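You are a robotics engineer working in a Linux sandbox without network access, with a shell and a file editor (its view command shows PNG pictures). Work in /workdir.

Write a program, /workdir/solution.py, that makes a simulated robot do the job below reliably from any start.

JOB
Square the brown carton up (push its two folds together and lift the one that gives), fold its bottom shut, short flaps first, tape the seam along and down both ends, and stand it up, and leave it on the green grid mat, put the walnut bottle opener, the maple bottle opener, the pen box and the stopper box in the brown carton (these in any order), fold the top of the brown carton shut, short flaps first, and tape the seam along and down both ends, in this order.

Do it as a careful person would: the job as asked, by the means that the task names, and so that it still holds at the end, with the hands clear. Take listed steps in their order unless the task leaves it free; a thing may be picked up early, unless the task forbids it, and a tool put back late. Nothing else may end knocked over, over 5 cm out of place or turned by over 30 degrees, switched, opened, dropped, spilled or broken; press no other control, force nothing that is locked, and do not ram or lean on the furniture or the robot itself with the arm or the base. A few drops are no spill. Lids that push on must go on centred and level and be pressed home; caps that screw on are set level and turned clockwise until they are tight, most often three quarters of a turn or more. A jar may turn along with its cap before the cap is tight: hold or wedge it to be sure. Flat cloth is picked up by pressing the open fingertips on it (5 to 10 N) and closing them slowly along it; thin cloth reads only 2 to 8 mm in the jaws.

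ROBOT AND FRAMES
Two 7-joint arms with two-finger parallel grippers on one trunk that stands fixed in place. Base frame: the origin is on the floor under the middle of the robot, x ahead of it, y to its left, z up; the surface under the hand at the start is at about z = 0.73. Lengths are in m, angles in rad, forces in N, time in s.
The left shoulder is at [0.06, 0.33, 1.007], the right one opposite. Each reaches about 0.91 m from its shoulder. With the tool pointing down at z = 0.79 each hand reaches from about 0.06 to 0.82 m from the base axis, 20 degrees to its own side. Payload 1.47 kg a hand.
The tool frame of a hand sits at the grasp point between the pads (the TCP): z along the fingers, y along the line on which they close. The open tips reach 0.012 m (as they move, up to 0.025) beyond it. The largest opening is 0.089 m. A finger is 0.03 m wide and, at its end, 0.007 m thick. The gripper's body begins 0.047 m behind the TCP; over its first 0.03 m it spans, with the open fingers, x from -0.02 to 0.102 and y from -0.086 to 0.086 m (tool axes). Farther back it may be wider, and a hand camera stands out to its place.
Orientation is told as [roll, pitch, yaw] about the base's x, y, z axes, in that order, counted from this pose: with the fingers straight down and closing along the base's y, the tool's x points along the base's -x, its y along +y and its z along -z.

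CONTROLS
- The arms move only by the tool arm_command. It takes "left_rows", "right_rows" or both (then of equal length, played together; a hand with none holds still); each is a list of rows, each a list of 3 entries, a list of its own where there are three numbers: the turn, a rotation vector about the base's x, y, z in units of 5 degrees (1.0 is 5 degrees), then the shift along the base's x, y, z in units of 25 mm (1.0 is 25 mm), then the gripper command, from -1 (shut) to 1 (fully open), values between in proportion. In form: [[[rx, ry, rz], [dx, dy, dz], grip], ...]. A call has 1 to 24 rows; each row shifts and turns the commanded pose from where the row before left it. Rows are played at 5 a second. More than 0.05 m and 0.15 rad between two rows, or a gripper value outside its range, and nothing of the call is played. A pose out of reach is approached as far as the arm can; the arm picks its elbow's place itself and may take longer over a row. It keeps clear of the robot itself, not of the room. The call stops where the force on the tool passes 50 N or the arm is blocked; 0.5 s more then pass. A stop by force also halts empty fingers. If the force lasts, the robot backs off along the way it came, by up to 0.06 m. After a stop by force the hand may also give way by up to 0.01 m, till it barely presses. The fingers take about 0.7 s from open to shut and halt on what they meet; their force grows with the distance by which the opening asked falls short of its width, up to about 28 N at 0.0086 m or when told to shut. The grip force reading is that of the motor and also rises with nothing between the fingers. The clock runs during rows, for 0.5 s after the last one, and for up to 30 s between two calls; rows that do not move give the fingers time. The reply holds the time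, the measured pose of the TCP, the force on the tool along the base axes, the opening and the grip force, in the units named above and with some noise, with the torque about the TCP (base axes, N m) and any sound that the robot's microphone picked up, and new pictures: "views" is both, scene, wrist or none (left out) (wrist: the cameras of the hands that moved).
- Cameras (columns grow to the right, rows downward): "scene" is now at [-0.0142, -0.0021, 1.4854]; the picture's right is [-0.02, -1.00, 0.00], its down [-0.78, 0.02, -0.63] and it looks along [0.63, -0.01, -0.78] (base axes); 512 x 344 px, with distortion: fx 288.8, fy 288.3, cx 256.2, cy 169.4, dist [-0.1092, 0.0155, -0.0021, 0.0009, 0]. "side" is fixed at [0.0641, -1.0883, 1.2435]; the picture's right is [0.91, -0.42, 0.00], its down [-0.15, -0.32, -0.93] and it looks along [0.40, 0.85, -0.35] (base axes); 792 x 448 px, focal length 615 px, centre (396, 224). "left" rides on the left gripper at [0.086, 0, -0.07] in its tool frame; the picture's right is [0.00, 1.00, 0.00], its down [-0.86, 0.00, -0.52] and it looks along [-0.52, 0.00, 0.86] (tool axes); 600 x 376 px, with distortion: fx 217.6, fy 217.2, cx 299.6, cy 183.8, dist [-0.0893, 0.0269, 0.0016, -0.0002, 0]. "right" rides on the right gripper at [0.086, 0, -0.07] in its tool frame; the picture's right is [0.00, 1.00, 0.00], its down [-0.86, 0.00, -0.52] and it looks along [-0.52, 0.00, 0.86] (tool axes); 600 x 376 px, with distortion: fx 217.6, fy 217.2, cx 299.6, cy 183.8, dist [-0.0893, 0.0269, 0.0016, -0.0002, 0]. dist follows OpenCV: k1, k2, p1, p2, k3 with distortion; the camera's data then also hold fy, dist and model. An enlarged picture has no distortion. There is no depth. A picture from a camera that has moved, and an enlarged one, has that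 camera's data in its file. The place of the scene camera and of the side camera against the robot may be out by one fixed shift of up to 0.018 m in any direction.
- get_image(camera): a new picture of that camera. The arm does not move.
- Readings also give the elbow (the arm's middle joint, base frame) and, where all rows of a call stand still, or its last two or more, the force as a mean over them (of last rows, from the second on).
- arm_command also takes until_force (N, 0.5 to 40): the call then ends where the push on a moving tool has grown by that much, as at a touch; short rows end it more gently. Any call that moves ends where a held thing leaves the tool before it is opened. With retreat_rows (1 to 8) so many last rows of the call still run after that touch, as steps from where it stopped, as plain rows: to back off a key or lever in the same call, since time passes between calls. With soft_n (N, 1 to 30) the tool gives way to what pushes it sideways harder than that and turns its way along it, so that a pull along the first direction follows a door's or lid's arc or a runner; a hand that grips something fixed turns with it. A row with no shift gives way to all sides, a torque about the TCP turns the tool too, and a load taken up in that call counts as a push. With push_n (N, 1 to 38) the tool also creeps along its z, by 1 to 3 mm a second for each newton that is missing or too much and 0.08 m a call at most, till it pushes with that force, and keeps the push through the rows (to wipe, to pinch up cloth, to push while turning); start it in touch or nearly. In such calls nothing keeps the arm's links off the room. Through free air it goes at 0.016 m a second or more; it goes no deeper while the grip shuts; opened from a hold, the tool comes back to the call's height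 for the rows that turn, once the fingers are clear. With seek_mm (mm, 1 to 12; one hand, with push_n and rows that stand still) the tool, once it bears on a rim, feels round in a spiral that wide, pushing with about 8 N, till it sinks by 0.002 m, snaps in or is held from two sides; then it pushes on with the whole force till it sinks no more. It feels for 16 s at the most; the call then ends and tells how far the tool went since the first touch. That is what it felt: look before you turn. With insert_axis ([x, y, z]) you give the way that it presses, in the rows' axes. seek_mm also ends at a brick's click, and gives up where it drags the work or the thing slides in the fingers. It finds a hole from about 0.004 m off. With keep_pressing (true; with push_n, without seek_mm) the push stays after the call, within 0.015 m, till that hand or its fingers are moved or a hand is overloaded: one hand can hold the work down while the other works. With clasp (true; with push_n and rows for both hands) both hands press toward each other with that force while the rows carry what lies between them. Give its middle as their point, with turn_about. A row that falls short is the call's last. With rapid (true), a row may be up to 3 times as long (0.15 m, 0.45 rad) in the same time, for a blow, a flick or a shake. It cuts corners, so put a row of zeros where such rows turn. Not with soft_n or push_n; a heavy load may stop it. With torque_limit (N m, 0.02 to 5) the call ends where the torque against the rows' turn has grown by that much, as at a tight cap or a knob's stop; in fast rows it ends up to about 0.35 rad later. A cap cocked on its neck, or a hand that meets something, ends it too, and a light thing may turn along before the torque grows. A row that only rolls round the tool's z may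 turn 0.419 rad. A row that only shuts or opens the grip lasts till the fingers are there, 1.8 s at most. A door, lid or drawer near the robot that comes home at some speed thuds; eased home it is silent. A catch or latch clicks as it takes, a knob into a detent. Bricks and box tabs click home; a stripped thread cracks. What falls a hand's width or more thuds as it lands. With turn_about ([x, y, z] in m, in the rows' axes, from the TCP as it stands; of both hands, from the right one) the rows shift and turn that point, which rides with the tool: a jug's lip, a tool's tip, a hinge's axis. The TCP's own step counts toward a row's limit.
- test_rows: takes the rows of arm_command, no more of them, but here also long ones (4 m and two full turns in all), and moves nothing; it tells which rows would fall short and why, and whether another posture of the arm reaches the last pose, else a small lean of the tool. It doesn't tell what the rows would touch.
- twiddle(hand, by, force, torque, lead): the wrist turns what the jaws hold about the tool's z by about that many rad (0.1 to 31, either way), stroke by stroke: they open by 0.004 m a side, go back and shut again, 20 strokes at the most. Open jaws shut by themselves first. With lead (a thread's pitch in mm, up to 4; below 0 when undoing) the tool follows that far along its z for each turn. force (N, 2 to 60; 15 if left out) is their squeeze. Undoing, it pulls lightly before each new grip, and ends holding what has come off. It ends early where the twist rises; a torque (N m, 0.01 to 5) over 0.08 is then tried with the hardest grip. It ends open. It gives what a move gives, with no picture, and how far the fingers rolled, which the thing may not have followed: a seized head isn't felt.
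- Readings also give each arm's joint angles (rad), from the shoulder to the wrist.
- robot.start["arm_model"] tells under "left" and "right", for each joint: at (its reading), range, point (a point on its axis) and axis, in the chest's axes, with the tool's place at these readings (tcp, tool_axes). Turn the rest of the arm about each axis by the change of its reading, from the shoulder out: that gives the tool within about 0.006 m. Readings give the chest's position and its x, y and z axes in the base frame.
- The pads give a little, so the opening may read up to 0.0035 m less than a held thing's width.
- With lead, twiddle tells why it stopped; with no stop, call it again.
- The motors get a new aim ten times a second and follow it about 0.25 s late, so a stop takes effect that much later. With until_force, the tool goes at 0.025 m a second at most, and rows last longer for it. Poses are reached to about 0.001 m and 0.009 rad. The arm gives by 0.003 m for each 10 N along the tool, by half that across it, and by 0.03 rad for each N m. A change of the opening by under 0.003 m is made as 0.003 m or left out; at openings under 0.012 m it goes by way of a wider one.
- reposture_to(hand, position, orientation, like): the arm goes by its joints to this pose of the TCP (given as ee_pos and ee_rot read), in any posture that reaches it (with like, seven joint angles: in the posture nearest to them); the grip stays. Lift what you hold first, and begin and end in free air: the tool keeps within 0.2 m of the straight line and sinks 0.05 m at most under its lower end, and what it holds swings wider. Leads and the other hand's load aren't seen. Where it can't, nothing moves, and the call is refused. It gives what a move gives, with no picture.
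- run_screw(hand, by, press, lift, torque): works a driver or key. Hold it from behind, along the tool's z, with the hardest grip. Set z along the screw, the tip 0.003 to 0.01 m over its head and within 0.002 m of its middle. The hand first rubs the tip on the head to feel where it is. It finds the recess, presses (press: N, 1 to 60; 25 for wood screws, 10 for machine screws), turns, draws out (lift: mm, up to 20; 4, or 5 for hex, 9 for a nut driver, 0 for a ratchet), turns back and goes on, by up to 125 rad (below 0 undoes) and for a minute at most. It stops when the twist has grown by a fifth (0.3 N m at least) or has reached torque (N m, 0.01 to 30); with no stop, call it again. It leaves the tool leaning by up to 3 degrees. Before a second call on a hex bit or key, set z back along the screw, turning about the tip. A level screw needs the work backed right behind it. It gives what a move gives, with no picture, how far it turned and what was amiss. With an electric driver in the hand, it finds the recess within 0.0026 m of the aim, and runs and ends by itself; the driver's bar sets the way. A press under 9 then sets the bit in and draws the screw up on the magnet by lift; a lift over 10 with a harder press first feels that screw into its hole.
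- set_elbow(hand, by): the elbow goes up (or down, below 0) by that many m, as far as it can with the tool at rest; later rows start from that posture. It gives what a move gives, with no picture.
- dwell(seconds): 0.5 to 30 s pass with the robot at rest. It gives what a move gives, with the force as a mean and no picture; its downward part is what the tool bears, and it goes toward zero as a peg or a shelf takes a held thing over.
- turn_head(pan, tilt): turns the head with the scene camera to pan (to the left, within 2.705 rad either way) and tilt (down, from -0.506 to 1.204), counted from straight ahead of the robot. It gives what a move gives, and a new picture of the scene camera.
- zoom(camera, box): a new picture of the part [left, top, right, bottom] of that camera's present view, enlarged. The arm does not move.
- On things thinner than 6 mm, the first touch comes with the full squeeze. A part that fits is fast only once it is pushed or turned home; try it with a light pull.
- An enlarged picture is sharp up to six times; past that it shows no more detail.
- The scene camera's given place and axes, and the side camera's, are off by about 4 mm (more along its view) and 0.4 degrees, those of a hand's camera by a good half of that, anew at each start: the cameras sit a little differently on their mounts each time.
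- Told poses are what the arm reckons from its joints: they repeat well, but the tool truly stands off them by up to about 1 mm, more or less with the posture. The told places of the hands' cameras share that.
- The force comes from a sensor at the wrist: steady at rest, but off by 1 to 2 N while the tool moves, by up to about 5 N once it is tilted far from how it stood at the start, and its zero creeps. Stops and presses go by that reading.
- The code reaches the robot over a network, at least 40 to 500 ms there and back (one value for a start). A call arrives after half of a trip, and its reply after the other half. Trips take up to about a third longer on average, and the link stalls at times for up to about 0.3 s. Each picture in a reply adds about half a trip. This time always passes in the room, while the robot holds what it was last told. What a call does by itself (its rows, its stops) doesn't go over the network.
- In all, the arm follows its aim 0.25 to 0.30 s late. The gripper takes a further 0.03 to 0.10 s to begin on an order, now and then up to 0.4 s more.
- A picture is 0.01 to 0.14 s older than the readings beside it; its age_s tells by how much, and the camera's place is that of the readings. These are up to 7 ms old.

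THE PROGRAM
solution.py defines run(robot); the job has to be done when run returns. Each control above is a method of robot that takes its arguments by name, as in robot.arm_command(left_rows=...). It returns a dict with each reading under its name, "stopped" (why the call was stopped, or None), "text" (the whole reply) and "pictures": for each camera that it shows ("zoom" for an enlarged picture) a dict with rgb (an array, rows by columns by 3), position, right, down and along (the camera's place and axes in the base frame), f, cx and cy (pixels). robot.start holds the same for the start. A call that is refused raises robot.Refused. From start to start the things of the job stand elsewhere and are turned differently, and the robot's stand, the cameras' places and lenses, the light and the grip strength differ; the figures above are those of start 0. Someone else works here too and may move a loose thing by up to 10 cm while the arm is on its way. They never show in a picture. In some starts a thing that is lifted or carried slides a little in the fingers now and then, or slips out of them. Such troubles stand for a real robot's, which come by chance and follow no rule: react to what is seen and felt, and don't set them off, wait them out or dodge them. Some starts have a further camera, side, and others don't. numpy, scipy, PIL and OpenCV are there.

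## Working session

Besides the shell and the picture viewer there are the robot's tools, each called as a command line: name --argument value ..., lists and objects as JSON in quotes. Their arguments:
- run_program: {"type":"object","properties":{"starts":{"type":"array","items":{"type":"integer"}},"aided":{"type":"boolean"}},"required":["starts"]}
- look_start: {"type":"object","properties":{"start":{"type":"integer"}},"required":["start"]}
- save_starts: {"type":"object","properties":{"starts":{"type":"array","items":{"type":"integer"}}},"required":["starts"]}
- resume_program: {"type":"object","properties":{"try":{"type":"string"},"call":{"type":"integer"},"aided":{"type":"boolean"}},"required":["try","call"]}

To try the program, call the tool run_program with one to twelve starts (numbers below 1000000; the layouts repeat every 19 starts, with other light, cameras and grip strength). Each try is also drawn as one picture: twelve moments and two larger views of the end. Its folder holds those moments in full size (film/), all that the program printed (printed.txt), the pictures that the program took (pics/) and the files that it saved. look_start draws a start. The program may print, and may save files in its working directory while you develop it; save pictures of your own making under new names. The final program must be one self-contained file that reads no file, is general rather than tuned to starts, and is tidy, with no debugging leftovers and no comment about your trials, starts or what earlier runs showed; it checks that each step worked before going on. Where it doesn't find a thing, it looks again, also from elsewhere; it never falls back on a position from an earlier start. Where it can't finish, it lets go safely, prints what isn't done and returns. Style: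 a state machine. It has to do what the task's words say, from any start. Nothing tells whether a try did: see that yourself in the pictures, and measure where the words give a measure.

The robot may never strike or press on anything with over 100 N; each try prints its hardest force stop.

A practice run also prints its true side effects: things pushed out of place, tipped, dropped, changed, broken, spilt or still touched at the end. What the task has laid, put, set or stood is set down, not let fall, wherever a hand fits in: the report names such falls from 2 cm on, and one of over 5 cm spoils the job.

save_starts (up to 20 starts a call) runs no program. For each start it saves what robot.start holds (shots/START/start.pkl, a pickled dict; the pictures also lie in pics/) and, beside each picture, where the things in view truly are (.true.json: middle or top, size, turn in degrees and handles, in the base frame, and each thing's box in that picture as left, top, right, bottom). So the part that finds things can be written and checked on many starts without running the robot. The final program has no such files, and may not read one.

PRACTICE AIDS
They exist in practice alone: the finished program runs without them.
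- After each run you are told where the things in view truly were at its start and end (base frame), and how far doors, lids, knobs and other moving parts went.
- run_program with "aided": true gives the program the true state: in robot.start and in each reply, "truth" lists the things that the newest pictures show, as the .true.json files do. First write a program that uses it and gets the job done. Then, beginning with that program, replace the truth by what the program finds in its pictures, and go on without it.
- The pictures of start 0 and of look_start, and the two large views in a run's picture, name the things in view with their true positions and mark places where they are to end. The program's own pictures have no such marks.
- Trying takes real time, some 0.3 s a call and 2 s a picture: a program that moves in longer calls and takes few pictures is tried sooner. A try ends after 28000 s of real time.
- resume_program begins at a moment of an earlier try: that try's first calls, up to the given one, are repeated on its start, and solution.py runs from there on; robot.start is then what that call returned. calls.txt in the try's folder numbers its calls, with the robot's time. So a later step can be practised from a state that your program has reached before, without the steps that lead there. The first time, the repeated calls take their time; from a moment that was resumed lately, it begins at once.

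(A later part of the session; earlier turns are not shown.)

```bash
cd /workdir; cat src/a_base.py
```

```text
"""Squares, tapes, fills and closes a carton with two arms and a tape gun."""
import re
from collections import Counter, namedtuple
from contextlib import contextmanager, suppress
from itertools import product

import cv2
import numpy as np
from scipy import ndimage
from scipy.optimize import least_squares
from scipy.spatial.transform import Rotation

DEG = np.pi / 180
EX, EY, EZ = np.eye(3)
HANDS = ('left', 'right')
SIDE = {'left': 1, 'right': -1}
HAND_DOWN = np.diag([-1.0, 1.0, -1.0])
WIDEST = 0.089
FINGER_HALF = 0.015
WRIST, REACH = 0.247, 0.705
TABLE = 0.73

# The carton, between the middles of its boards.
HALF_LONG, HALF_WIDE, HALF_HIGH, FLAP, BOARD = 0.1118, 0.077, 0.048, 0.076, 0.0036
TOP, END = HALF_HIGH + BOARD / 2, HALF_LONG + BOARD / 2
ON_FLAPS = TABLE + FLAP + HALF_HIGH
WORK_YAW = 15
MAT = (0.3, 0.45)

# The tape gun in its own frame: x from the handle to the nose, z up as it lies.
GUN_HEIGHT = 0.029
GUN_GRASP = np.array([-0.0605, -0.017, 0.003])
GUN_ROLLER = np.array([0.141, -0.051, 0.0])
ROLLER_RADIUS = 0.012
TAIL = 0.043


class Trouble(Exception):
    """A step did not go as planned."""


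# ---------------------------------------------------------------- geometry

def vec(*numbers):
    return np.array(numbers, float)


def unit(v):
    return v / (np.linalg.norm(v, axis=-1, keepdims=True) + 1e-12)


def sin(degrees):
    return np.sin(degrees * DEG)


def cos(degrees):
    return np.cos(degrees * DEG)


def turn(axis, degrees):
    return Rotation.from_rotvec(np.asarray(axis, float) * degrees * DEG).as_matrix()


def turn_vector(rotation):
    return Rotation.from_matrix(rotation).as_rotvec()


def tool(along, camera):
    """The hand's axes, with its fingers along one direction and its camera toward another."""
    z = unit(along)
    x = unit(camera - z * (camera @ z))
    return np.column_stack([x, np.cross(z, x), z])


def leaning(camera, toward, degrees):
    """A hand that points down, with its wrist leaning toward a level direction."""
    return turn(unit(np.cross(EZ, toward)), degrees) @ tool(-EZ, camera)


def tip_reach(width):
    """How far the fingertips stand beyond the TCP at an opening."""
    return np.interp(width, [0, 0.03, 0.05, 0.07, WIDEST], [0.025, 0.025, 0.023, 0.019, 0.012])


class Place:
    """A level frame: where a thing is and how it is turned; also the carton's shear, and the side that the gun rests on."""

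    def __init__(self, x, y, z, yaw, shear=90.0, rest='plate'):
        self.point, self.yaw, self.shear, self.rest = vec(x, y, z), yaw, shear, rest
        self.axes = turn(EZ, yaw)
        self.ex, self.ey, _ = self.axes.T

    def at(self, x, y, z):
        return self.point + self.axes @ vec(x, y, z)

    def local(self, points):
        return (points - self.point) @ self.axes


# ---------------------------------------------------------------- motion

# Joint angles about which the arms work.
POSTURE = {
    'park': {'left': [-0.3, 0.0, 0.0, 2.1, 0.0, 1.0, -0.6], 'right': [0.3, 0.0, 0.0, 2.1, 0.0, 1.0, 0.6]},
    'lookout': {'left': [0.5, 0.0, -0.2, 1.9, 0.0, 1.2, -2.6], 'right': [-0.3, 0.1, 0.0, 1.8, 0.0, 1.3, 2.7]},
    'fold': {'left': [0.5, 0.6, 0.1, 1.6, 0.0, 0.9, 2.2], 'right': [0.0, 0.5, -0.2, 1.8, 0.1, 1.1, 1.4]},
    'upend': [-0.2, 0.5, 1.2, 2.4, 0.3, -0.8, -1.8],
    'pinch': {'left': [0.3, 0.6, 0.3, 1.3, 0.0, 0.9, 0.8], 'right': [0.0, 0.4, 0.0, 1.5, 0.0, 1.1, 0.0]},
    'gun': [-0.3, 0.3, 0.0, 1.8, 0.0, 0.9, 2.5],
    'tipped': [-0.7, 0.5, 0.1, 1.8, 0.5, 1.2, 2.2],
    'tape': [-0.3, 0.38, -0.2, 2.32, 0.05, -0.7, 1.3],
    'aside': [0.1, 0.12, -0.2, 1.23, 0.2, 1.76, -1.4],
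    'fill': [-0.3, 0.2, 0.0, 1.8, 0.0, 1.1, 0.0],
    'clasp': {'left': [0.6, 0.3, -0.3, 2.3, 1.9, 1.1, -2.5], 'right': [-0.6, 0.9, 0.4, 1.4, 0.6, 1.5, -2.2]},
}
PARK = {'left': vec(0.36, 0.52, 1.12), 'right': vec(0.36, -0.56, 1.12)}
ASIDE = vec(0.55, 0.33, 1.2)
LOOKOUT = {'left': vec(0.45, 0.05, 1.06), 'right': vec(0.48, -0.52, 1.06)}


class Chain:
    """The kinematics of one arm, used to pick postures that keep clear of the joints' limits."""

    def __init__(self, model, chest, chest_axes):
        self.zero = np.array(model['at'])
        self.low, self.high = np.array(model['range']).T
        self.points = chest + np.array(model['point']) @ chest_axes
        self.axes = np.array(model['axis']) @ chest_axes
        self.tcp = chest + np.array(model['tcp']) @ chest_axes
        self.tool = (np.array(model['tool_axes']) @ chest_axes).T

    def forward(self, joints):
        turns = Rotation.from_rotvec(self.axes * (joints - self.zero)[:, None]).as_matrix()
        rotation, shift, points, axes = np.eye(3), np.zeros(3), [], []
        for point, axis, turned in zip(self.points, self.axes, turns):
            points.append(rotation @ point + shift)
            axes.append(rotation @ axis)
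            shift, rotation = shift + rotation @ (point - turned @ point), rotation @ turned
        tcp = rotation @ self.tcp + shift
        jacobian = np.vstack([np.cross(axes, tcp - points).T, 0.3 * np.array(axes).T])
        return tcp, rotation @ self.tool, jacobian, points

    def room(self, joints):
        return np.minimum(joints - self.low, self.high - joints).min()

    def solve(self, point, axes, seed, ease=True):
        """The joint angles near the seed that reach a pose, eased off their limits; None if there are none."""
        joints = np.clip(seed, self.low, self.high)
        for count in range(0 if ease else 15, 60):
            tcp, rotation, jacobian, _ = self.forward(joints)
            error = np.r_[point - tcp, 0.3 * turn_vector(axes @ rotation.T)]
            if count >= 15 and np.linalg.norm(error) < 3e-4:
                return joints
            away = 2 * (np.clip(joints, self.low + 0.2, self.high - 0.2) - joints) * (count < 15)
            if ease and count >= 15:
                jacobian = jacobian * (np.abs(joints - np.clip(joints, self.low + 0.03, self.high - 0.03)) == 0)
            inverse = jacobian.T @ np.linalg.inv(jacobian @ jacobian.T + 1e-4 * np.eye(6))
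            step = inverse @ (error - jacobian @ away) + away
            joints = np.clip(joints + step * min(1, 0.3 / (np.abs(step).max() + 1e-9)), self.low, self.high)
        return None


class Aim:
    """A waypoint of a hand; what is left out stays as it is."""

    def __init__(self, point=None, axes=None, width=None, rows=1):
        self.point, self.axes, self.width, self.rows = point, axes, width, rows


class Arms:
    """Keeps the commanded poses of the hands and turns waypoints into rows."""

    def __init__(self, robot):
        self.robot = robot
        self.reading = robot.start
        chest = np.array(robot.start['chest position']), np.array(robot.start['chest axes'])
        self.chain = {hand: Chain(robot.start['arm_model'][hand], *chest) for hand in HANDS}
        self.point, self.axes, self.loads = {}, {}, {}
        self.sounds = ''
        self.opening = {hand: self.width(hand) for hand in HANDS}
        for hand in HANDS:
            self.sync(hand)

    def pose(self, hand):
        turned = Rotation.from_euler('xyz', self.reading[hand + '_ee_rot']).as_matrix()
        return np.array(self.reading[hand + '_ee_pos']), turned @ HAND_DOWN

    def force(self, hand):
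        return np.array(self.reading[hand + '_ft_force'])

    def width(self, hand):
        return self.reading[hand + '_gripper_width']

    def joints(self, hand):
        return np.array(self.reading[hand + '_joint angles'])

    def spare_reach(self, hand, aim):
        """How much farther from the shoulder the wrist could be in a pose."""
        return REACH - np.linalg.norm(aim.point - WRIST * aim.axes[:, 2] - self.chain[hand].points[1])

    def homeward(self, hand, point):
        """The level direction from a point to the shoulder."""
        return unit((self.chain[hand].points[1] - point) * (1, 1, 0))

    def reachable(self, hand, aim):
        """A pose, drawn back toward the robot where the arm is too short for it."""
        return Aim(aim.point - 1.2 * max(0.0, 0.02 - self.spare_reach(hand, aim)) * EX, aim.axes, aim.width)

    def balls(self, camera):
        """Balls (x, y, z, radius) that cover those parts of the arms that a camera may see."""
        balls = []
        for hand in HANDS:
            point, axes = self.pose(hand)
            half, tip = self.width(hand) / 2, tip_reach(self.width(hand))
            parts = [(x, side * (half + y), z, radius) for side in (1, -1) for x in (-0.009, 0.009) for y, z, radius in
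                     ((0.003, tip - 0.005, 0.01), (0.004, tip - 0.017, 0.011), (0.008, tip - 0.032, 0.015),
                      (0.018, -0.035, 0.02), (0.02, -0.055, 0.025))]
            if camera != hand:
                parts += [(0, 0, z, 0.06) for z in (-0.095, -0.13, -0.17, -0.21)] + [(0.085, 0, -0.09, 0.04)]
                joints = self.chain[hand].forward(self.joints(hand))[3]
                balls += [(*centre, 0.075) for first, last in zip(joints, joints[1:]) for centre in np.linspace(first, last, 7)]
            balls += [(*(point + axes @ part[:3]), part[3]) for part in parts]
        return np.array(balls)

    def heard(self, sound):
        """Whether a sound was picked up since this was last asked."""
        sounds, self.sounds = self.sounds, ''
        return sound in sounds

    def sync(self, hand):
        self.point[hand], self.axes[hand] = self.pose(hand)

    def _rows(self, paths, step, swing):
        """Cuts the paths into rows; each row comes with the state that it ends in."""
        state = {hand: (self.point[hand], self.axes[hand], self.opening[hand]) for hand in paths}
        rows = {hand: [] for hand in paths}
        for index in range(max(map(len, paths.values()))):
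            legs, count = {}, 1
            for hand, path in paths.items():
                aim = path[index] if index < len(path) else Aim()
                point, axes, width = state[hand]
                shift = np.zeros(3) if aim.point is None else aim.point - point
                twist = np.zeros(3) if aim.axes is None else turn_vector(aim.axes @ axes.T)
                legs[hand] = shift, twist, width if aim.width is None else aim.width
                length = max(np.linalg.norm(shift) / step, np.linalg.norm(twist) / swing)
                count = max(count, aim.rows, int(np.ceil(length - 1e-6)))
            for hand, (shift, twist, width) in legs.items():
                grip = float(np.clip(2 * width / WIDEST - 1, -1, 1))
                row = [(twist / count / (5 * DEG)).tolist(), (shift / count / 0.025).tolist(), grip]
                for _ in range(count):
                    point, axes, _ = state[hand]
                    state[hand] = point + shift / count, turn(twist, 1 / count / DEG) @ axes, width
                    rows[hand].append((row, state[hand]))
        return rows

    def move(self, step=0.04, swing=0.12, rest=0, touch=None, **paths):
        """Runs each named hand through its waypoints. Tells whether a touch ended the move."""
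        paths = {hand: list(path) for hand, path in paths.items()}
        if rest:
            longest = max(map(len, paths.values()))
            for path in paths.values():
                path += [Aim()] * (longest - len(path)) + [Aim(rows=rest)]
        rows = self._rows(paths, step, swing)
        options = {} if touch is None else {'until_force': touch}
        for first in range(0, max(map(len, rows.values())), 24):
            part = {hand: rows[hand][first:first + 24] for hand in rows}
            self.reading = self.robot.arm_command(**{hand + '_rows': [row for row, _ in part[hand]] for hand in part}, **options)
            self.sounds += ' '.join(re.findall('^heard.*', self.reading['text'], re.MULTILINE))
            for hand in part:
                self.point[hand], self.axes[hand], self.opening[hand] = part[hand][-1][1]
            why = self.reading['stopped']
            if why:
                for hand in HANDS:
                    self.sync(hand)
            self.check_loads()
            if why:
                if 'left the tool' in why:
                    reached = first + int(re.search(r'\d+', why).group()) - 1
                    return self.move(step, swing, 0, touch,
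                                     **{hand: [Aim(*state) for _, state in rows[hand][reached:]] for hand in rows})
                if touch is None:
                    raise Trouble(why)
                return True
            for hand in part:
                self._check_arrival(hand)
        return False

    def check_loads(self):
        for hand, (name, width) in list(self.loads.items()):
            if self.width(hand) < width / 2:
                del self.loads[hand]
                raise Trouble(f'the {name} slipped out of the {hand} hand')

    def _check_arrival(self, hand):
        slack = 0.005 + 0.0008 * np.linalg.norm(self.force(hand))
        miss = np.linalg.norm(self.pose(hand)[0] - self.point[hand])
        if miss > slack:
            self.sync(hand)
            if miss > 0.03:
                raise Trouble(f'the {hand} hand fell short by {miss:.3f} m')

    def go(self, hand, *path, **options):
        return self.move(**{hand: path}, **options)

    def shift(self, hand, by, **options):
        return self.go(hand, Aim(self.point[hand] + by), **options)

    def grasp(self, hand, name, least, most):
        """Shuts the fingers on a thing of a known width, which from then on is watched for slipping out."""
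        self.go(hand, Aim(width=0, rows=5))
        if not least < self.width(hand) < most:
            raise Trouble(f'the {hand} hand did not get hold of the {name}')
        self.loads[hand] = name, self.width(hand)

    def release(self, hand, width):
        self.loads.pop(hand, None)
        self.go(hand, Aim(width=width, rows=4))

    def approach(self, newtons=6, **paths):
        """A slow move on which nothing ought to be met."""
        if self.move(step=0.005, swing=0.05, touch=newtons, **paths):
            raise Trouble('a hand met something on its way')

    def wind(self, hand, aim, **options):
        """Goes straight to a pose in free air, rolling the wrist the way round that keeps it off its limit."""
        point, axes, chain = self.point[hand], self.axes[hand], self.chain[hand]
        normal = np.cross(axes[:, 2], aim.axes[:, 2])
        tilt = np.arctan2(np.linalg.norm(normal), axes[:, 2] @ aim.axes[:, 2]) / DEG
        normal = unit(normal)
        roll = turn_vector((turn(normal, tilt) @ axes).T @ aim.axes)[2] / DEG

        def path(degrees):
            return [Aim(point + (aim.point - point) * k, turn(normal, tilt * k) @ axes @ turn(EZ, degrees * k), aim.width)
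                    for k in np.linspace(0, 1, int(abs(degrees) / 25) + 2)[1:]]

        def room(waypoints):
            joints = self.joints(hand)
            for waypoint in waypoints:
                joints = chain.solve(waypoint.point, waypoint.axes, joints, ease=False)
                if joints is None:
                    return -1.0
            return chain.high[6] - abs(joints[6])

        short, long = path(roll), path(roll - np.copysign(360, roll))
        self.go(hand, *(short if room(short) >= min(0.3, room(long)) else long), **options)

    def swing_to(self, hand, point, axes, like, splits=3):
        """Goes by the joints to a pose in free air, in a posture like the given one; in parts, if it would swing wide."""
        chain, start = self.chain[hand], self.joints(hand)
        solved = chain.solve(point, axes, np.array(like))
        goal = np.array(like) if solved is None else solved
        way = np.array([chain.forward(joints)[0] for joints in np.linspace(start, goal, 9)])
        sag = way[[0, -1], 2].min() - way[:, 2].min()
        bow = np.linalg.norm(way - np.linspace(way[0], way[-1], 9), axis=1).max()
        if not splits or solved is None or (sag < 0.025 and bow < 0.2):
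            angles = Rotation.from_matrix(axes @ HAND_DOWN).as_euler('xyz')
            try:
                self.reading = self.robot.reposture_to(
                    hand=hand, position=point.tolist(), orientation=angles.tolist(), like=goal.tolist())
            except self.robot.Refused:
                if not splits:
                    raise
            else:
                self.sync(hand)
                self.check_loads()
                if self.reading['stopped']:
                    raise Trouble(f"a change of posture was stopped: {self.reading['stopped']}")
                return
        between = (start + goal) / 2
        between += np.linalg.pinv(chain.forward(between)[2][:3]) @ ((sag + 0.03) * EZ)
        self.swing_to(hand, *chain.forward(between)[:2], between, splits - 1)
        self.swing_to(hand, point, axes, goal, splits - 1)

    def park(self, *hands):
        for hand in hands:
            self.swing_to(hand, PARK[hand], tool(-EZ, EX), POSTURE['park'][hand])

    def press(self, hand, way, newtons, free, stiffness, most):
        """Creeps along a direction till the push over the free reading is as asked. Returns the way gone."""
        gone = 0.0
        for _ in range(14):
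            lack = newtons + (self.force(hand) - free) @ way
            if -0.4 * newtons < lack < 0.2 * newtons:
                return gone
            step = np.clip(lack / stiffness, -0.004, 0.004)
            gone += step
            if gone > most:
                break
            self.shift(hand, step * way, rest=2)
        raise Trouble(f'the {hand} hand found nothing to press on')
```

```bash
cd /workdir; cat src/b_things.py; cat src/c_eyes.py
```

```text
# ---------------------------------------------------------------- the things

FLAT, FLAT_SHEAR = (0.246, 0.372), 2
OPEN, SHORTS_IN, HALF_SHUT, SHUT = (0, 0, 0, 0), (10, 50, 10, 50), (35, 52, 35, 52), (90, 90, 90, 90)
GUN = 'tape gun'
GUN_HOLD = tool(-EZ, -EX)
UPRIGHT, TIPPED = (0, 0), 40
HANDLE = 0.131, 0.021, -0.0875, -0.017
PLATE = [(-0.042, -0.035), (-0.042, 0.024), (0.07, 0.024), (0.15, -0.057)]

# What the gun may rest on: how far it is then rolled and its nose raised, where it is gripped, and how thick it is there.
Rest = namedtuple('Rest', 'rolled raised grasp thick')
RESTS = {
    'plate': Rest(0, 0, GUN_GRASP, 0.022),
    'hub': Rest(180, 0, (-0.132, 0.017, 0.003), 0.022),
    'rim': Rest(-90, 22, (0.036, 0, 0.076), 0.054),
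    'roller': Rest(90, 7, (0.036, 0, 0.076), 0.054),
}

# A good's size; its berth in the carton; where along it and at what pitch it is held; the hand's roll in the berth.
Good = namedtuple('Good', 'size berth offset pitch roll')
GOODS = {
    'maple bottle opener': Good((0.128, 0.048, 0.022), (-0.016, -0.04), -0.011, 25, 10),
    'stopper box': Good((0.095, 0.044, 0.038), (0.035, 0.053), 0.014, 0, -18),
    'walnut bottle opener': Good((0.128, 0.048, 0.022), (-0.016, -0.04), -0.011, 25, 10),
    'pen box': Good((0.15, 0.04, 0.026), (-0.016, -0.025), 0.0, 25, 10),
}
BERTH_YAW = 7
FLOOR = np.dstack([*np.mgrid[-0.07:0.071:0.002, -0.104:0.105:0.002], np.full((71, 105), -0.02)])
OPENER_SIDE = [(-0.064, 0.009), (-0.055, 0.0165), (0.025, 0.024), (0.048, 0.024), (0.059, 0.019), (0.064, 0.01)]

# A colour is a stroke of some radius in the plane of log(red / green) and log(green / blue); the table is at zero.
COLOURS = {
    'table': ((0.0, 0.0), (0.0, 0.0), 0.17),
    'mat': ((-0.42, 0.14), (-0.8, 0.2), 0.25),
    'carton': ((0.19, 0.29), (0.45, 0.9), 0.18),
    GUN: ((0.42, 0.85), (1.0, 0.14), 0.42),
    'handle': ((0.55, 0.12), (1.15, 0.15), 0.24),
    'maple bottle opener': ((0.03, 0.2), (0.1, 0.26), 0.11),
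    'walnut bottle opener': ((0.2, 0.11), (0.3, 0.18), 0.12),
    'pen box': ((-0.22, -0.35), (-0.55, -0.65), 0.27),
    'stopper box': ((0.56, 0.07), (0.9, 0.1), 0.3),
}


# A shape is a list of convex bodies, each given by its corners. One with only four is a cover that hides the others.

def rectangle(long, wide, x=0.0, y=0.0):
    return [(x + i * long / 2, y + j * wide / 2) for i, j in ((1, 1), (-1, 1), (-1, -1), (1, -1))]


def prism(place, outline, low, high):
    flat = np.array(outline) @ place.axes.T[:2] + place.point * (1, 1, 0)
    return np.vstack([flat + low * EZ, flat + high * EZ])


def mat_shape(place):
    return [prism(place, rectangle(*MAT), TABLE, TABLE + 0.0005)]


def good_shape(name, place):
    long, wide, high = GOODS[name].size
    outline = [(x, side * y) for x, y in OPENER_SIDE for side in (1, -1)] if 'opener' in name else rectangle(long, wide)
    return [prism(place, outline, TABLE, TABLE + high)]


def gun_shape(place):
    """The gun's roll and handle, and its plate unless that is under them."""
    rolled, raised, *_ = RESTS[place.rest]
    axes = place.axes @ turn(EY, -raised) @ turn(EX, rolled)
    roll = [(0.036 + 0.054 * cos(angle), 0.009 + 0.054 * sin(angle)) for angle in range(0, 360, 15)]
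    bodies = [np.array([(x, y, z) for z in levels for x, y in outline]) @ axes.T for outline, levels in
              ((roll, (-0.024, 0.024)), (rectangle(*HANDLE), (-0.013, 0.013)), (PLATE, [-GUN_HEIGHT]))]
    middle = vec(*place.point[:2], TABLE - np.vstack(bodies)[:, 2].min())
    return [middle + body for body in (bodies if rolled else bodies[:-1])]


def carton_shape(middle, axes, shear, flaps):
    """The carton's walls and its eight flaps. The near, left, far and right upper ones are folded in by some angles."""
    inner = np.array(rectangle(-0.15, -0.22))[[0, 3, 2, 1]] @ [[sin(shear), -cos(shear), 0], EY]
    walls, bodies = [], []
    for first, last, high, angle in zip(inner, np.roll(inner, -1, axis=0), (0.048, 0.044) * 2, flaps):
        along = unit(last - first)
        inward = vec(along[1], -along[0], 0)
        board = np.array([first, last, last - BOARD * inward, first - BOARD * inward])
        walls += [board + high * EZ, board - high * EZ]
        board = board + 0.003 * np.outer([1, -1, -1, 1], along)
        for hinge, way in ((high, cos(angle) * EZ + sin(angle) * inward), (-high, -EZ)):
            bodies.append(np.vstack([board, board + FLAP * way]) + hinge * EZ)
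    return [middle + body @ axes.T for body in (np.vstack(walls), *bodies)]


def lying_shape(place):
    """The carton on one of its long walls; its place is under the middle of that wall."""
    middle = place.at(0, -0.075 * cos(place.shear), BOARD + 0.075 * sin(place.shear))
    return carton_shape(middle, np.column_stack([EZ, place.ey, -place.ex]), place.shear, OPEN)


def standing_shape(place, flaps):
    """The carton on its lower flaps, or on its bottom if it stands too low for that."""
    shape = carton_shape(place.point, place.axes, place.shear, flaps)
    return shape if place.point[2] > TABLE + 2 * HALF_HIGH else shape[:1] + shape[1::2]


def clearance(place, size, points):
    """The least level distance of some points from a rectangle."""
    over = np.abs(place.local(points)[:, :2]) - np.array(size) / 2
    return (np.linalg.norm(np.maximum(over, 0), axis=1) + np.minimum(over.max(axis=1), 0)).min()


def apart(first, second):
    """How far two places of a thing are apart, a turn counted by the way that its ends go; the ends are alike."""
    return np.linalg.norm((first.point - second.point)[:2]) + 0.08 * abs(sin(first.yaw - second.yaw))


def gun_moved(first, second):
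    way = max(np.linalg.norm(first.at(x, 0, 0) - second.at(x, 0, 0)) for x in (-0.08, 0.08))
    return way > 0.03 or first.rest != second.rest


def gun_grip(gun, pitch, roll):
    """A hand round the gun, with its wrist leaning toward the nose and toward the gun's right."""
    rest, axes = RESTS[gun.rest], gun.axes @ turn(EX, roll) @ turn(EY, pitch) @ GUN_HOLD
    return Aim(gun.at(*rest.grasp) - 0.02 * abs(sin(roll)) * axes[:, 2], axes, rest.thick + 0.028)


def footprint(shape):
    """Points close together all round the foot of a shape."""
    feet = [np.float32(body[:, :2]) for body in shape]
    hulls = [np.pad(cv2.convexHull(foot)[:, 0], ((0, 0), (0, 1))) for foot in feet]
    return np.vstack([np.linspace(first, last, 2 + int(np.linalg.norm(last - first) / 0.01))
                      for hull in hulls for first, last in zip(hull, np.roll(hull, 1, axis=0))])


# ---------------------------------------------------------------- seeing

# Where a thing was seen and in what form; how many points of its outline agree less those that don't, and their share.
Sighting = namedtuple('Sighting', 'place form score share')
PLAIN = 0.55


class View:
    """A picture with its camera. A fault is the camera's shift and turn off its told pose, in its own axes."""

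    def __init__(self, camera, picture, balls, white=None):
        self.camera, self.picture = camera, picture
        self.told = np.array(picture['position']), np.array([picture[key] for key in ('right', 'down', 'along')]).T
        self.lens = np.array([[picture['f'], 0, picture['cx']], [0, picture.get('fy', picture['f']), picture['cy']], [0, 0, 1]])
        self.dist = np.zeros(5) if picture.get('dist') is None else np.array(picture['dist'], float)
        self.correct(np.zeros(6))
        light = np.log(cv2.GaussianBlur(picture['rgb'].astype(np.float32), (0, 0), 0.7) + 6)
        self.tint = light[..., :2] - light[..., 1:]
        self.free = self._free_of(balls)
        self.white = self._table_tint(light[..., 1]) if white is None else white
        self.maps = {}

    def correct(self, fault):
        eye, axes = self.told
        self.eye, self.axes = eye + axes @ fault[:3], axes @ Rotation.from_rotvec(fault[3:]).as_matrix()

    def _free_of(self, balls):
        """One where no part of the arms is in the picture."""
        height, width = self.tint.shape[:2]
        grid = np.stack(np.meshgrid(np.arange(2.0, width, 4), np.arange(2.0, height, 4)), -1)
        flat = cv2.undistortPoints(grid.reshape(-1, 1, 2), self.lens, self.dist).reshape(grid.shape)
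        rays = unit(np.dstack([flat, np.ones(grid.shape[:2])])) @ self.axes.T
        centres = balls[:, :3] - self.eye
        near = np.sqrt(np.maximum((centres ** 2).sum(1) - balls[:, 3] ** 2, 0))
        free = ~((rays @ centres.T > near) & (near > 0)).any(axis=2)
        return cv2.resize(free.astype(np.float32), (width, height), interpolation=cv2.INTER_NEAREST)

    def _table_tint(self, light):
        points = vec(*product(np.arange(0.4, 0.75, 0.008), np.arange(-0.6, 0.35, 0.008), [TABLE]))
        red, blue, light, free = (self.read(image, points) for image in (*cv2.split(self.tint), light, self.free))
        plain = (free > 0.99) & (np.abs(red) < 0.17) & (np.abs(blue) < 0.22)
        if plain.sum() < 50:
            raise Trouble('the table is not in sight')
        plain &= light >= np.percentile(light[plain], 30)
        return vec(np.median(red[plain]), np.median(blue[plain]))

    def pixels(self, points):
        x, y, z = np.moveaxis((points - self.eye) @ self.axes, -1, 0)
        x, y = np.clip([x, y] / np.maximum(z, 1e-3), -3, 3)
        k1, k2, p1, p2, k3 = self.dist
        r2 = x * x + y * y
        gain = 1 + r2 * (k1 + r2 * (k2 + r2 * k3))
        bent = [x * gain + 2 * p1 * x * y + p2 * (r2 + 2 * x * x), y * gain + p1 * (r2 + 2 * y * y) + 2 * p2 * x * y]
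        return np.stack(bent, -1) * self.lens.diagonal()[:2] + self.lens[:2, 2]

    def read(self, image, points):
        columns, rows = np.moveaxis(self.pixels(points) - 0.5, -1, 0)
        return ndimage.map_coordinates(image, [rows, columns], order=1)

    def likeness(self, colour):
        """A map that is 1 where the picture has the colour, -1 where it has not, and 0 where it does not tell."""
        if colour not in self.maps:
            first, last, radius = map(np.array, COLOURS[colour])
            stroke, off = last - first, self.tint - self.white - first
            off = off - np.clip(off @ stroke / (stroke @ stroke + 1e-9), 0, 1)[..., None] * stroke
            like = np.clip(2.5 * (1 - np.linalg.norm(off, axis=2) / radius), -1, 1) * self.free
            if colour == 'mat':
                like = (like - self.likeness('table')) / 2
            if colour == GUN and self.camera in HANDS:
                # From above, the glossy roll may look as pale as the carton.
                like = np.maximum(like, self.likeness('carton'))
            self.maps[colour] = like
        return self.maps[colour]

    def rim(self, shape, spacing):
        """Points of a shape's outline as seen from here, as weights of its corners, with their outward normals."""
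        corners = np.vstack(shape)
        pick, rays = np.eye(len(corners)), corners - self.eye
        weights, normals, cones = [], [], []
        for body in np.split(np.arange(len(corners)), np.cumsum([len(body) for body in shape])[:-1]):
            flat = rays[body] @ tool(rays[body].mean(0), vec(0.6, 0.8, 0))
            hull = body[cv2.convexHull(np.float32(flat[:, :2] / flat[:, 2:]), returnPoints=False).ravel()]
            cones.append(unit(np.cross(rays[np.roll(hull, -1)], rays[hull])))
            for first, last, normal in zip(hull, np.roll(hull, -1), cones[-1]):
                count = int(np.linalg.norm(corners[last] - corners[first]) / spacing + 0.7) * (len(body) > 4)
                for share in (np.arange(count) + 0.5) / max(count, 1):
                    weights.append((1 - share) * pick[first] + share * pick[last])
                    normals.append(normal)
        weights, normals = np.array(weights), np.array(normals)
        beyond = weights @ rays + 0.0007 * normals
        bare = np.all([(beyond @ cone.T).max(axis=1) > 0 for cone in cones], axis=0)
        return weights[bare], normals[bare]

    def edges(self, shape, colour, reach):
        """The planes through the camera in which a colour ends near a shape's outline, and how many were looked for."""
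        weights, normals = self.rim(shape, 0.005)
        points = weights @ np.vstack(shape)
        offsets = np.arange(-reach - 0.003, reach + 0.00301, 0.0005)
        across = points[:, None] + offsets[:, None] * normals[:, None]
        sums = np.cumsum(self.read(self.likeness(colour), across), axis=1)
        steps = (2 * sums[:, 6:-6] - sums[:, :-12] - sums[:, 12:]) / 6
        offsets = offsets[6:-6] + 0.00025
        best = np.argmax(steps - 0.3 * np.abs(offsets) / reach, axis=1)
        in_sight = self.read(self.free, across).min(axis=1) > 0.5
        found = in_sight & (steps[np.arange(len(best)), best] > (1.25 if colour == 'mat' else 0.9))
        rays = unit(self._halfway(points + offsets[best, None] * normals, normals) - self.eye)
        planes = unit(normals - rays * (normals * rays).sum(1, keepdims=True)) @ self.axes
        return weights[found], planes[found], in_sight.sum()

    def _halfway(self, points, normals):
        """Moves points that are near an edge to where the colours of its two sides are mixed evenly."""
        half = 3 * np.linalg.norm(points - self.eye, axis=1, keepdims=True) / self.lens[0, 0] * normals
        across = points[:, None] + np.linspace(-1, 1, 13)[:, None] * half[:, None]
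        rgb = np.dstack([self.read(plane, across) for plane in cv2.split(self.picture['rgb'].astype(np.float32))])
        rgb -= rgb[:, -2:].mean(1, keepdims=True)
        inner = rgb[:, :2].mean(1, keepdims=True)
        share = np.clip((rgb * inner).sum(2) / ((inner ** 2).sum(2) + 1), 0, 1).mean(1, keepdims=True)
        return points + (2 * share - 1) * 13 / 12 * half

    def misses(self, shape, edges):
        weights, planes, _ = edges
        return ((weights @ np.vstack(shape) - self.eye) @ self.axes * planes).sum(1)

    def search(self, model, colour, guesses, span):
        """The best of some guesses at a model's numbers, each tried all over a span of x and y, the first two."""
        like, best = self.likeness(colour), (-np.inf, None)
        shifts = vec(*product(np.arange(-span[0], span[0], 0.005), np.arange(-span[1], span[1], 0.005), [0]))
        if len(guesses) > 1:
            probes = model(guesses[0])[0].mean(0) + np.pad(rectangle(0.03, 0.03) + [(0, 0)], ((0, 0), (0, 1)))
            shifts = shifts[self.read(like, probes + shifts[:, None]).max(axis=1) > -0.3]
        for guess in guesses if len(shifts) else ():
            shape = model(guess)
            weights, normals = self.rim(shape, np.ptp(np.vstack(shape), axis=0).max() / 12)
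            points = weights @ np.vstack(shape) + shifts[:, None]
            scores = (self.read(like, points - 0.005 * normals) - self.read(like, points + 0.006 * normals)).mean(1)
            if scores.max() > best[0]:
                best = scores.max(), guess + np.pad(shifts[scores.argmax(), :2], (0, len(guess) - 2))
        return best[1]

    def fit(self, model, colour, start, spread):
        """Refines a model's numbers. Also tells how many points of its outline agree, and how many are in sight."""
        numbers = start
        for reach in (0.012, 0.008, 0.004):
            edges = self.edges(model(numbers), colour, reach)
            numbers = settle(lambda trial: self.misses(model(trial), edges) / (reach / 4), numbers, start, spread)
        return numbers, (np.abs(self.misses(model(numbers), edges)) < 0.002).sum(), edges[2]


def settle(misses, numbers, start, spread):
    """The numbers that make the misses least, outliers aside, and stay within about a spread of the start."""
    def terms(scaled):
        miss = misses(start + scaled * spread)
        return np.r_[np.sign(miss) * np.sqrt(np.log1p(miss ** 2)), scaled]

    return start + least_squares(terms, (numbers - start) / spread, method='lm', max_nfev=30 * len(start)).x * spread


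def newcomer(before, after):
    """Where, in the carton's frame, the largest patch of its floor lies that has changed its look; None if none has."""
    change = after - before
    change -= np.median(change, axis=(0, 1))
    changed = np.hypot(change.mean(axis=2) / 0.35, np.linalg.norm(np.diff(change), axis=2) / 0.15) > 1
    patches, count = ndimage.label(ndimage.binary_opening(changed, iterations=3))
    cells = max((FLOOR[patches == patch + 1] for patch in range(count)), key=len, default=())
    print('   patch', len(cells))  # DEV
    if len(cells) < 200:
        return None
    (xx, xy), (_, yy) = np.cov(cells[:, :2].T)
    return Place(*cells.mean(axis=0), np.arctan2(-2 * xy, yy - xx) / 2 / DEG)


class Eyes:
    """Finds the things by laying their shapes over the pictures."""

    def __init__(self, robot, arms):
        self.robot, self.arms = robot, arms
        self.faults = {camera: np.zeros(6) for camera in ('scene', *HANDS)}
        self.white = {}
        self.scene = None

    def view(self, camera, picture):
        view = View(camera, picture, self.arms.balls(camera), self.white.get(camera))
        self.white[camera] = view.white
        view.correct(self.faults[camera])
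        return view

    def glance(self, hand):
        return self.view(hand, self.robot.get_image(camera=hand)['pictures'][hand])

    def face_table(self):
        self.scene = self.view('scene', self.robot.turn_head(pan=-0.12, tilt=0.88)['pictures']['scene'])

    def zoom(self, corners, margin):
        """An enlarged picture of the scene round some corners."""
        around = np.vstack([corners + vec(x, y, 0) for x, y in rectangle(2 * margin, 2 * margin)])
        pixels = np.clip(self.scene.pixels(around), 0, self.scene.free.shape[::-1])
        box = [*np.floor(pixels.min(0)), *np.ceil(pixels.max(0))]
        return self.view('scene', self.robot.zoom(camera='scene', box=[int(side) for side in box])['pictures']['zoom'])

    def calibrate(self, views):
        """Finds the mat, and the faults of the cameras with which all views agree on its outline."""
        def model(numbers):
            return mat_shape(Place(*numbers[:2], TABLE, numbers[2]))

        def posed(numbers):
            self.faults = dict(zip(self.faults, numbers[3:].reshape(3, 6)))
            for view in views:
                view.correct(self.faults[view.camera])
            return model(numbers)

        def misses(numbers):
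            shape = posed(numbers)
            return np.concatenate([view.misses(shape, marks) for view, marks in zip(views, edges)])

        def guess(view, near, span):
            return view.search(model, 'mat', [near], (span, span))

        rough = guess(self.scene, vec(0.56, -0.16, 0), 0.2)
        views = views + [self.zoom(model(rough)[0], 0.03)]
        own = [view.fit(model, 'mat', guess(view, rough, 0.04), vec(0.01, 0.01, 1))[0] for view in views]
        edges = [view.edges(model(numbers), 'mat', 0.006) for view, numbers in zip(views, own)]
        numbers = start = np.r_[np.median(own[:-1], axis=0), np.zeros(18)]
        spread = np.r_[0.02, 0.02, 2, [0.012] * 3, [0.004] * 3, ([0.002] * 3 + [0.003] * 3) * 2]
        for scale in (0.01, 0.002, 0.001):
            numbers = settle(lambda trial: misses(trial) / scale, numbers, start, spread)
            edges = [view.edges(posed(numbers), 'mat', 0.004) for view in views]
        if (np.abs(misses(numbers)) < 0.002).sum() < 150:
            raise Trouble('the mat was not found')
        self.scene.correct(self.faults['scene'])
        return Place(*numbers[:2], TABLE, numbers[2])

    def locate(self, view, shape_at, colour, guesses, span, spread):
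        """The place of a shape in a view, or None. Its numbers are x, y, yaw and whatever else the shape takes."""
        def model(numbers):
            return shape_at(Place(numbers[0], numbers[1], TABLE, numbers[2]), *numbers[3:])

        numbers = view.search(model, colour, guesses, span)
        if numbers is None:
            return None
        numbers, agreed, in_sight = view.fit(model, colour, numbers, vec(0.02, 0.02, *spread))
        share = agreed / max(in_sight, len(view.rim(model(numbers), 0.005)[0]) / 2)
        self.shares = getattr(self, 'shares', []) + [share]  # DEV
        return Sighting(Place(*numbers[:2], TABLE, numbers[2]), numbers[3:], 2 * agreed - in_sight, share)

    def views(self, shape, margin, above=None, free=None):
        """Views of a shape, one after the other: from a hand that is above it, from the head, and from a free hand."""
        if above:
            yield self.glance(above)
            self.arms.shift(above, 0.04 * (EZ - EX))
            yield self.glance(above)
        yield from (self.zoom(np.vstack(shape), wider) for wider in (margin, margin + 0.1))
        if free:
            self.arms.swing_to(free, LOOKOUT[free], HAND_DOWN, POSTURE['lookout'][free])
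            view = self.glance(free)
            self.arms.park(free)
            yield view

    def seek(self, name, views, guess, span, turns, shape_at, colour, forms=((),), spread=(), least=PLAIN):
        """Looks in one view after the other till a thing is plainly seen, and takes the form of it that fits best."""
        sightings = []
        for view in views:
            for form in forms:
                guesses = [vec(*guess.point[:2], guess.yaw + by, *form) for by in turns]
                sightings.append(self.locate(view, shape_at, colour, guesses, span, (8, *spread)))
            sightings = [sighting for sighting in sightings if sighting and sighting.share >= least]
            if any(sighting.share >= PLAIN for sighting in sightings):
                break
        if not sightings:
            raise Trouble(f'the {name} was not found')
        return max(sightings, key=lambda sighting: (sighting.share >= PLAIN, sighting.score))

    def good(self, name, guess, span=(0.12, 0.12), **hands):
        turns = range(0, 360, 9) if 'opener' in name else range(-90, 90, 6)
        views = self.views(good_shape(name, guess), max(span) - 0.03, **hands)
        return self.seek(name, views, guess, span, turns, lambda place: good_shape(name, place), name).place

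    def gun(self, guess, span=(0.12, 0.12), **hands):
        def lying(place, rest):
            return Place(*place.point[:2], TABLE + GUN_HEIGHT, place.yaw, rest=list(RESTS)[round(rest)])

        views = self.views(gun_shape(guess), max(span) - 0.06, **hands)
        place, form, *_ = self.seek(GUN, views, guess, span, range(-180, 180, 6), lambda *numbers: gun_shape(lying(*numbers)),
                                    GUN, [[rest] for rest in range(len(RESTS))], [0.001], least=0.42)
        return lying(place, *form)

    def gun_in_hand(self):
        """Where the handle shows the right hand to be on the gun: x, y and z, then its pitch and yaw."""
        point, axes = self.arms.pose('right')
        handle = prism(Place(0, 0, 0, 0), rectangle(*HANDLE), -0.0105, 0.0115)

        def model(numbers):
            hold = turn(EZ, numbers[4]) @ turn(EY, numbers[3]) @ GUN_HOLD
            return [point + (handle - numbers[:3]) @ hold @ axes.T]

        for _ in range(2):
            view = self.glance('right')
            fits = [view.fit(model, 'handle', vec(*GUN_GRASP, pitch, 0), vec(0.004, 0.003, 0.004, 8, 3)) for pitch in (0, -8)]
            numbers, agreed, in_sight = max(fits, key=lambda fit: 2 * fit[1] - fit[2])
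            if agreed > 0.6 * in_sight:
                return numbers
        raise Trouble('the tape gun is not in the fingers as it should be')

    def tape_shares(self, box, hand):
        """How much of the nearer half of the seam, and of the top of the end wall under a hand, has tape on it."""
        view, side = self.glance(hand), SIDE[hand]
        seam = [box.at(0, side * along, TOP) for along in np.linspace(0, 0.1, 21)]
        wall = [box.at(0, side * END, TOP - down) for down in np.linspace(0.01, 0.03, 11)]
        warmth = cv2.GaussianBlur(view.tint.sum(2), (0, 0), 1)
        shares = []
        for line in (seam, wall):
            across = view.read(warmth, np.array(line)[:, None] + np.outer([-0.045, -0.008, 0.008, 0.045], box.ex))
            shares.append(np.mean(across[:, 1:3].min(axis=1) - across[:, ::3].mean(axis=1) > 0.15))
        return shares

    def contents(self, box):
        """The logarithm of the colours all over the carton's floor, as the left hand's camera shows them."""
        view = self.glance('left')
        light = np.log(cv2.GaussianBlur(view.picture['rgb'].astype(np.float32), (0, 0), 1.2) + 6)
        return np.dstack([view.read(plane, box.point + FLOOR @ box.axes.T) for plane in cv2.split(light)])

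    def lying_carton(self, guess, **hands):
        """The carton on a long wall. The more it is thought to be open, the freer is its shear."""
        def shape_at(place, shear):
            return lying_shape(Place(*place.point, place.yaw, shear))

        views = self.views(lying_shape(guess), 0.08, **hands)
        place, form, *_ = self.seek('lying carton', views, guess, (0.16, 0.16), range(-45, 46, 3), shape_at, 'carton',
                                    [[guess.shear]], [np.clip(guess.shear - FLAT_SHEAR, 0.01, 15)])
        return Place(*place.point, place.yaw, max(form[0], FLAT_SHEAR))

    def any_carton(self, guess):
        """The unfolded carton, whether it lies or stands on its flaps."""
        def shape_at(place, shear, stands):
            if stands > 0.5:
                return standing_shape(Place(*place.point[:2], ON_FLAPS, place.yaw, shear), OPEN)
            return lying_shape(Place(*place.point, place.yaw, max(shear, 1)))

        forms = [(FLAT_SHEAR, 0), (15, 0), (30, 0), (60, 0), (90, 0), (60, 1), (90, 1)]
        views = self.views(mat_shape(guess), 0.08, free='left')
        place, (shear, stands), *_ = self.seek('carton', views, guess, (0.2, 0.25), range(-48, 49, 6), shape_at, 'carton',
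                                               forms, [15, 0.001])
        return Place(*place.point[:2], ON_FLAPS if stands > 0.5 else TABLE, place.yaw, max(shear, FLAT_SHEAR))

    def standing_carton(self, guess, *flaps, **hands):
        """The standing carton, and the angles of its upper flaps, which are about like one of the given sets."""
        def shape_at(place, shear, *angles):
            return standing_shape(Place(*place.point[:2], guess.point[2], place.yaw, shear), angles)

        views = self.views(standing_shape(guess, flaps[0]), 0.03, **hands)
        place, form, *_ = self.seek('standing carton', views, guess, (0.12, 0.12), range(-24, 25, 4), shape_at, 'carton',
                                    [(guess.shear, *angles) for angles in flaps], [3 + abs(90 - guess.shear) / 3, 8, 8, 8, 8])
        return Place(*place.point[:2], guess.point[2], place.yaw, form[0]), form[1:]
```

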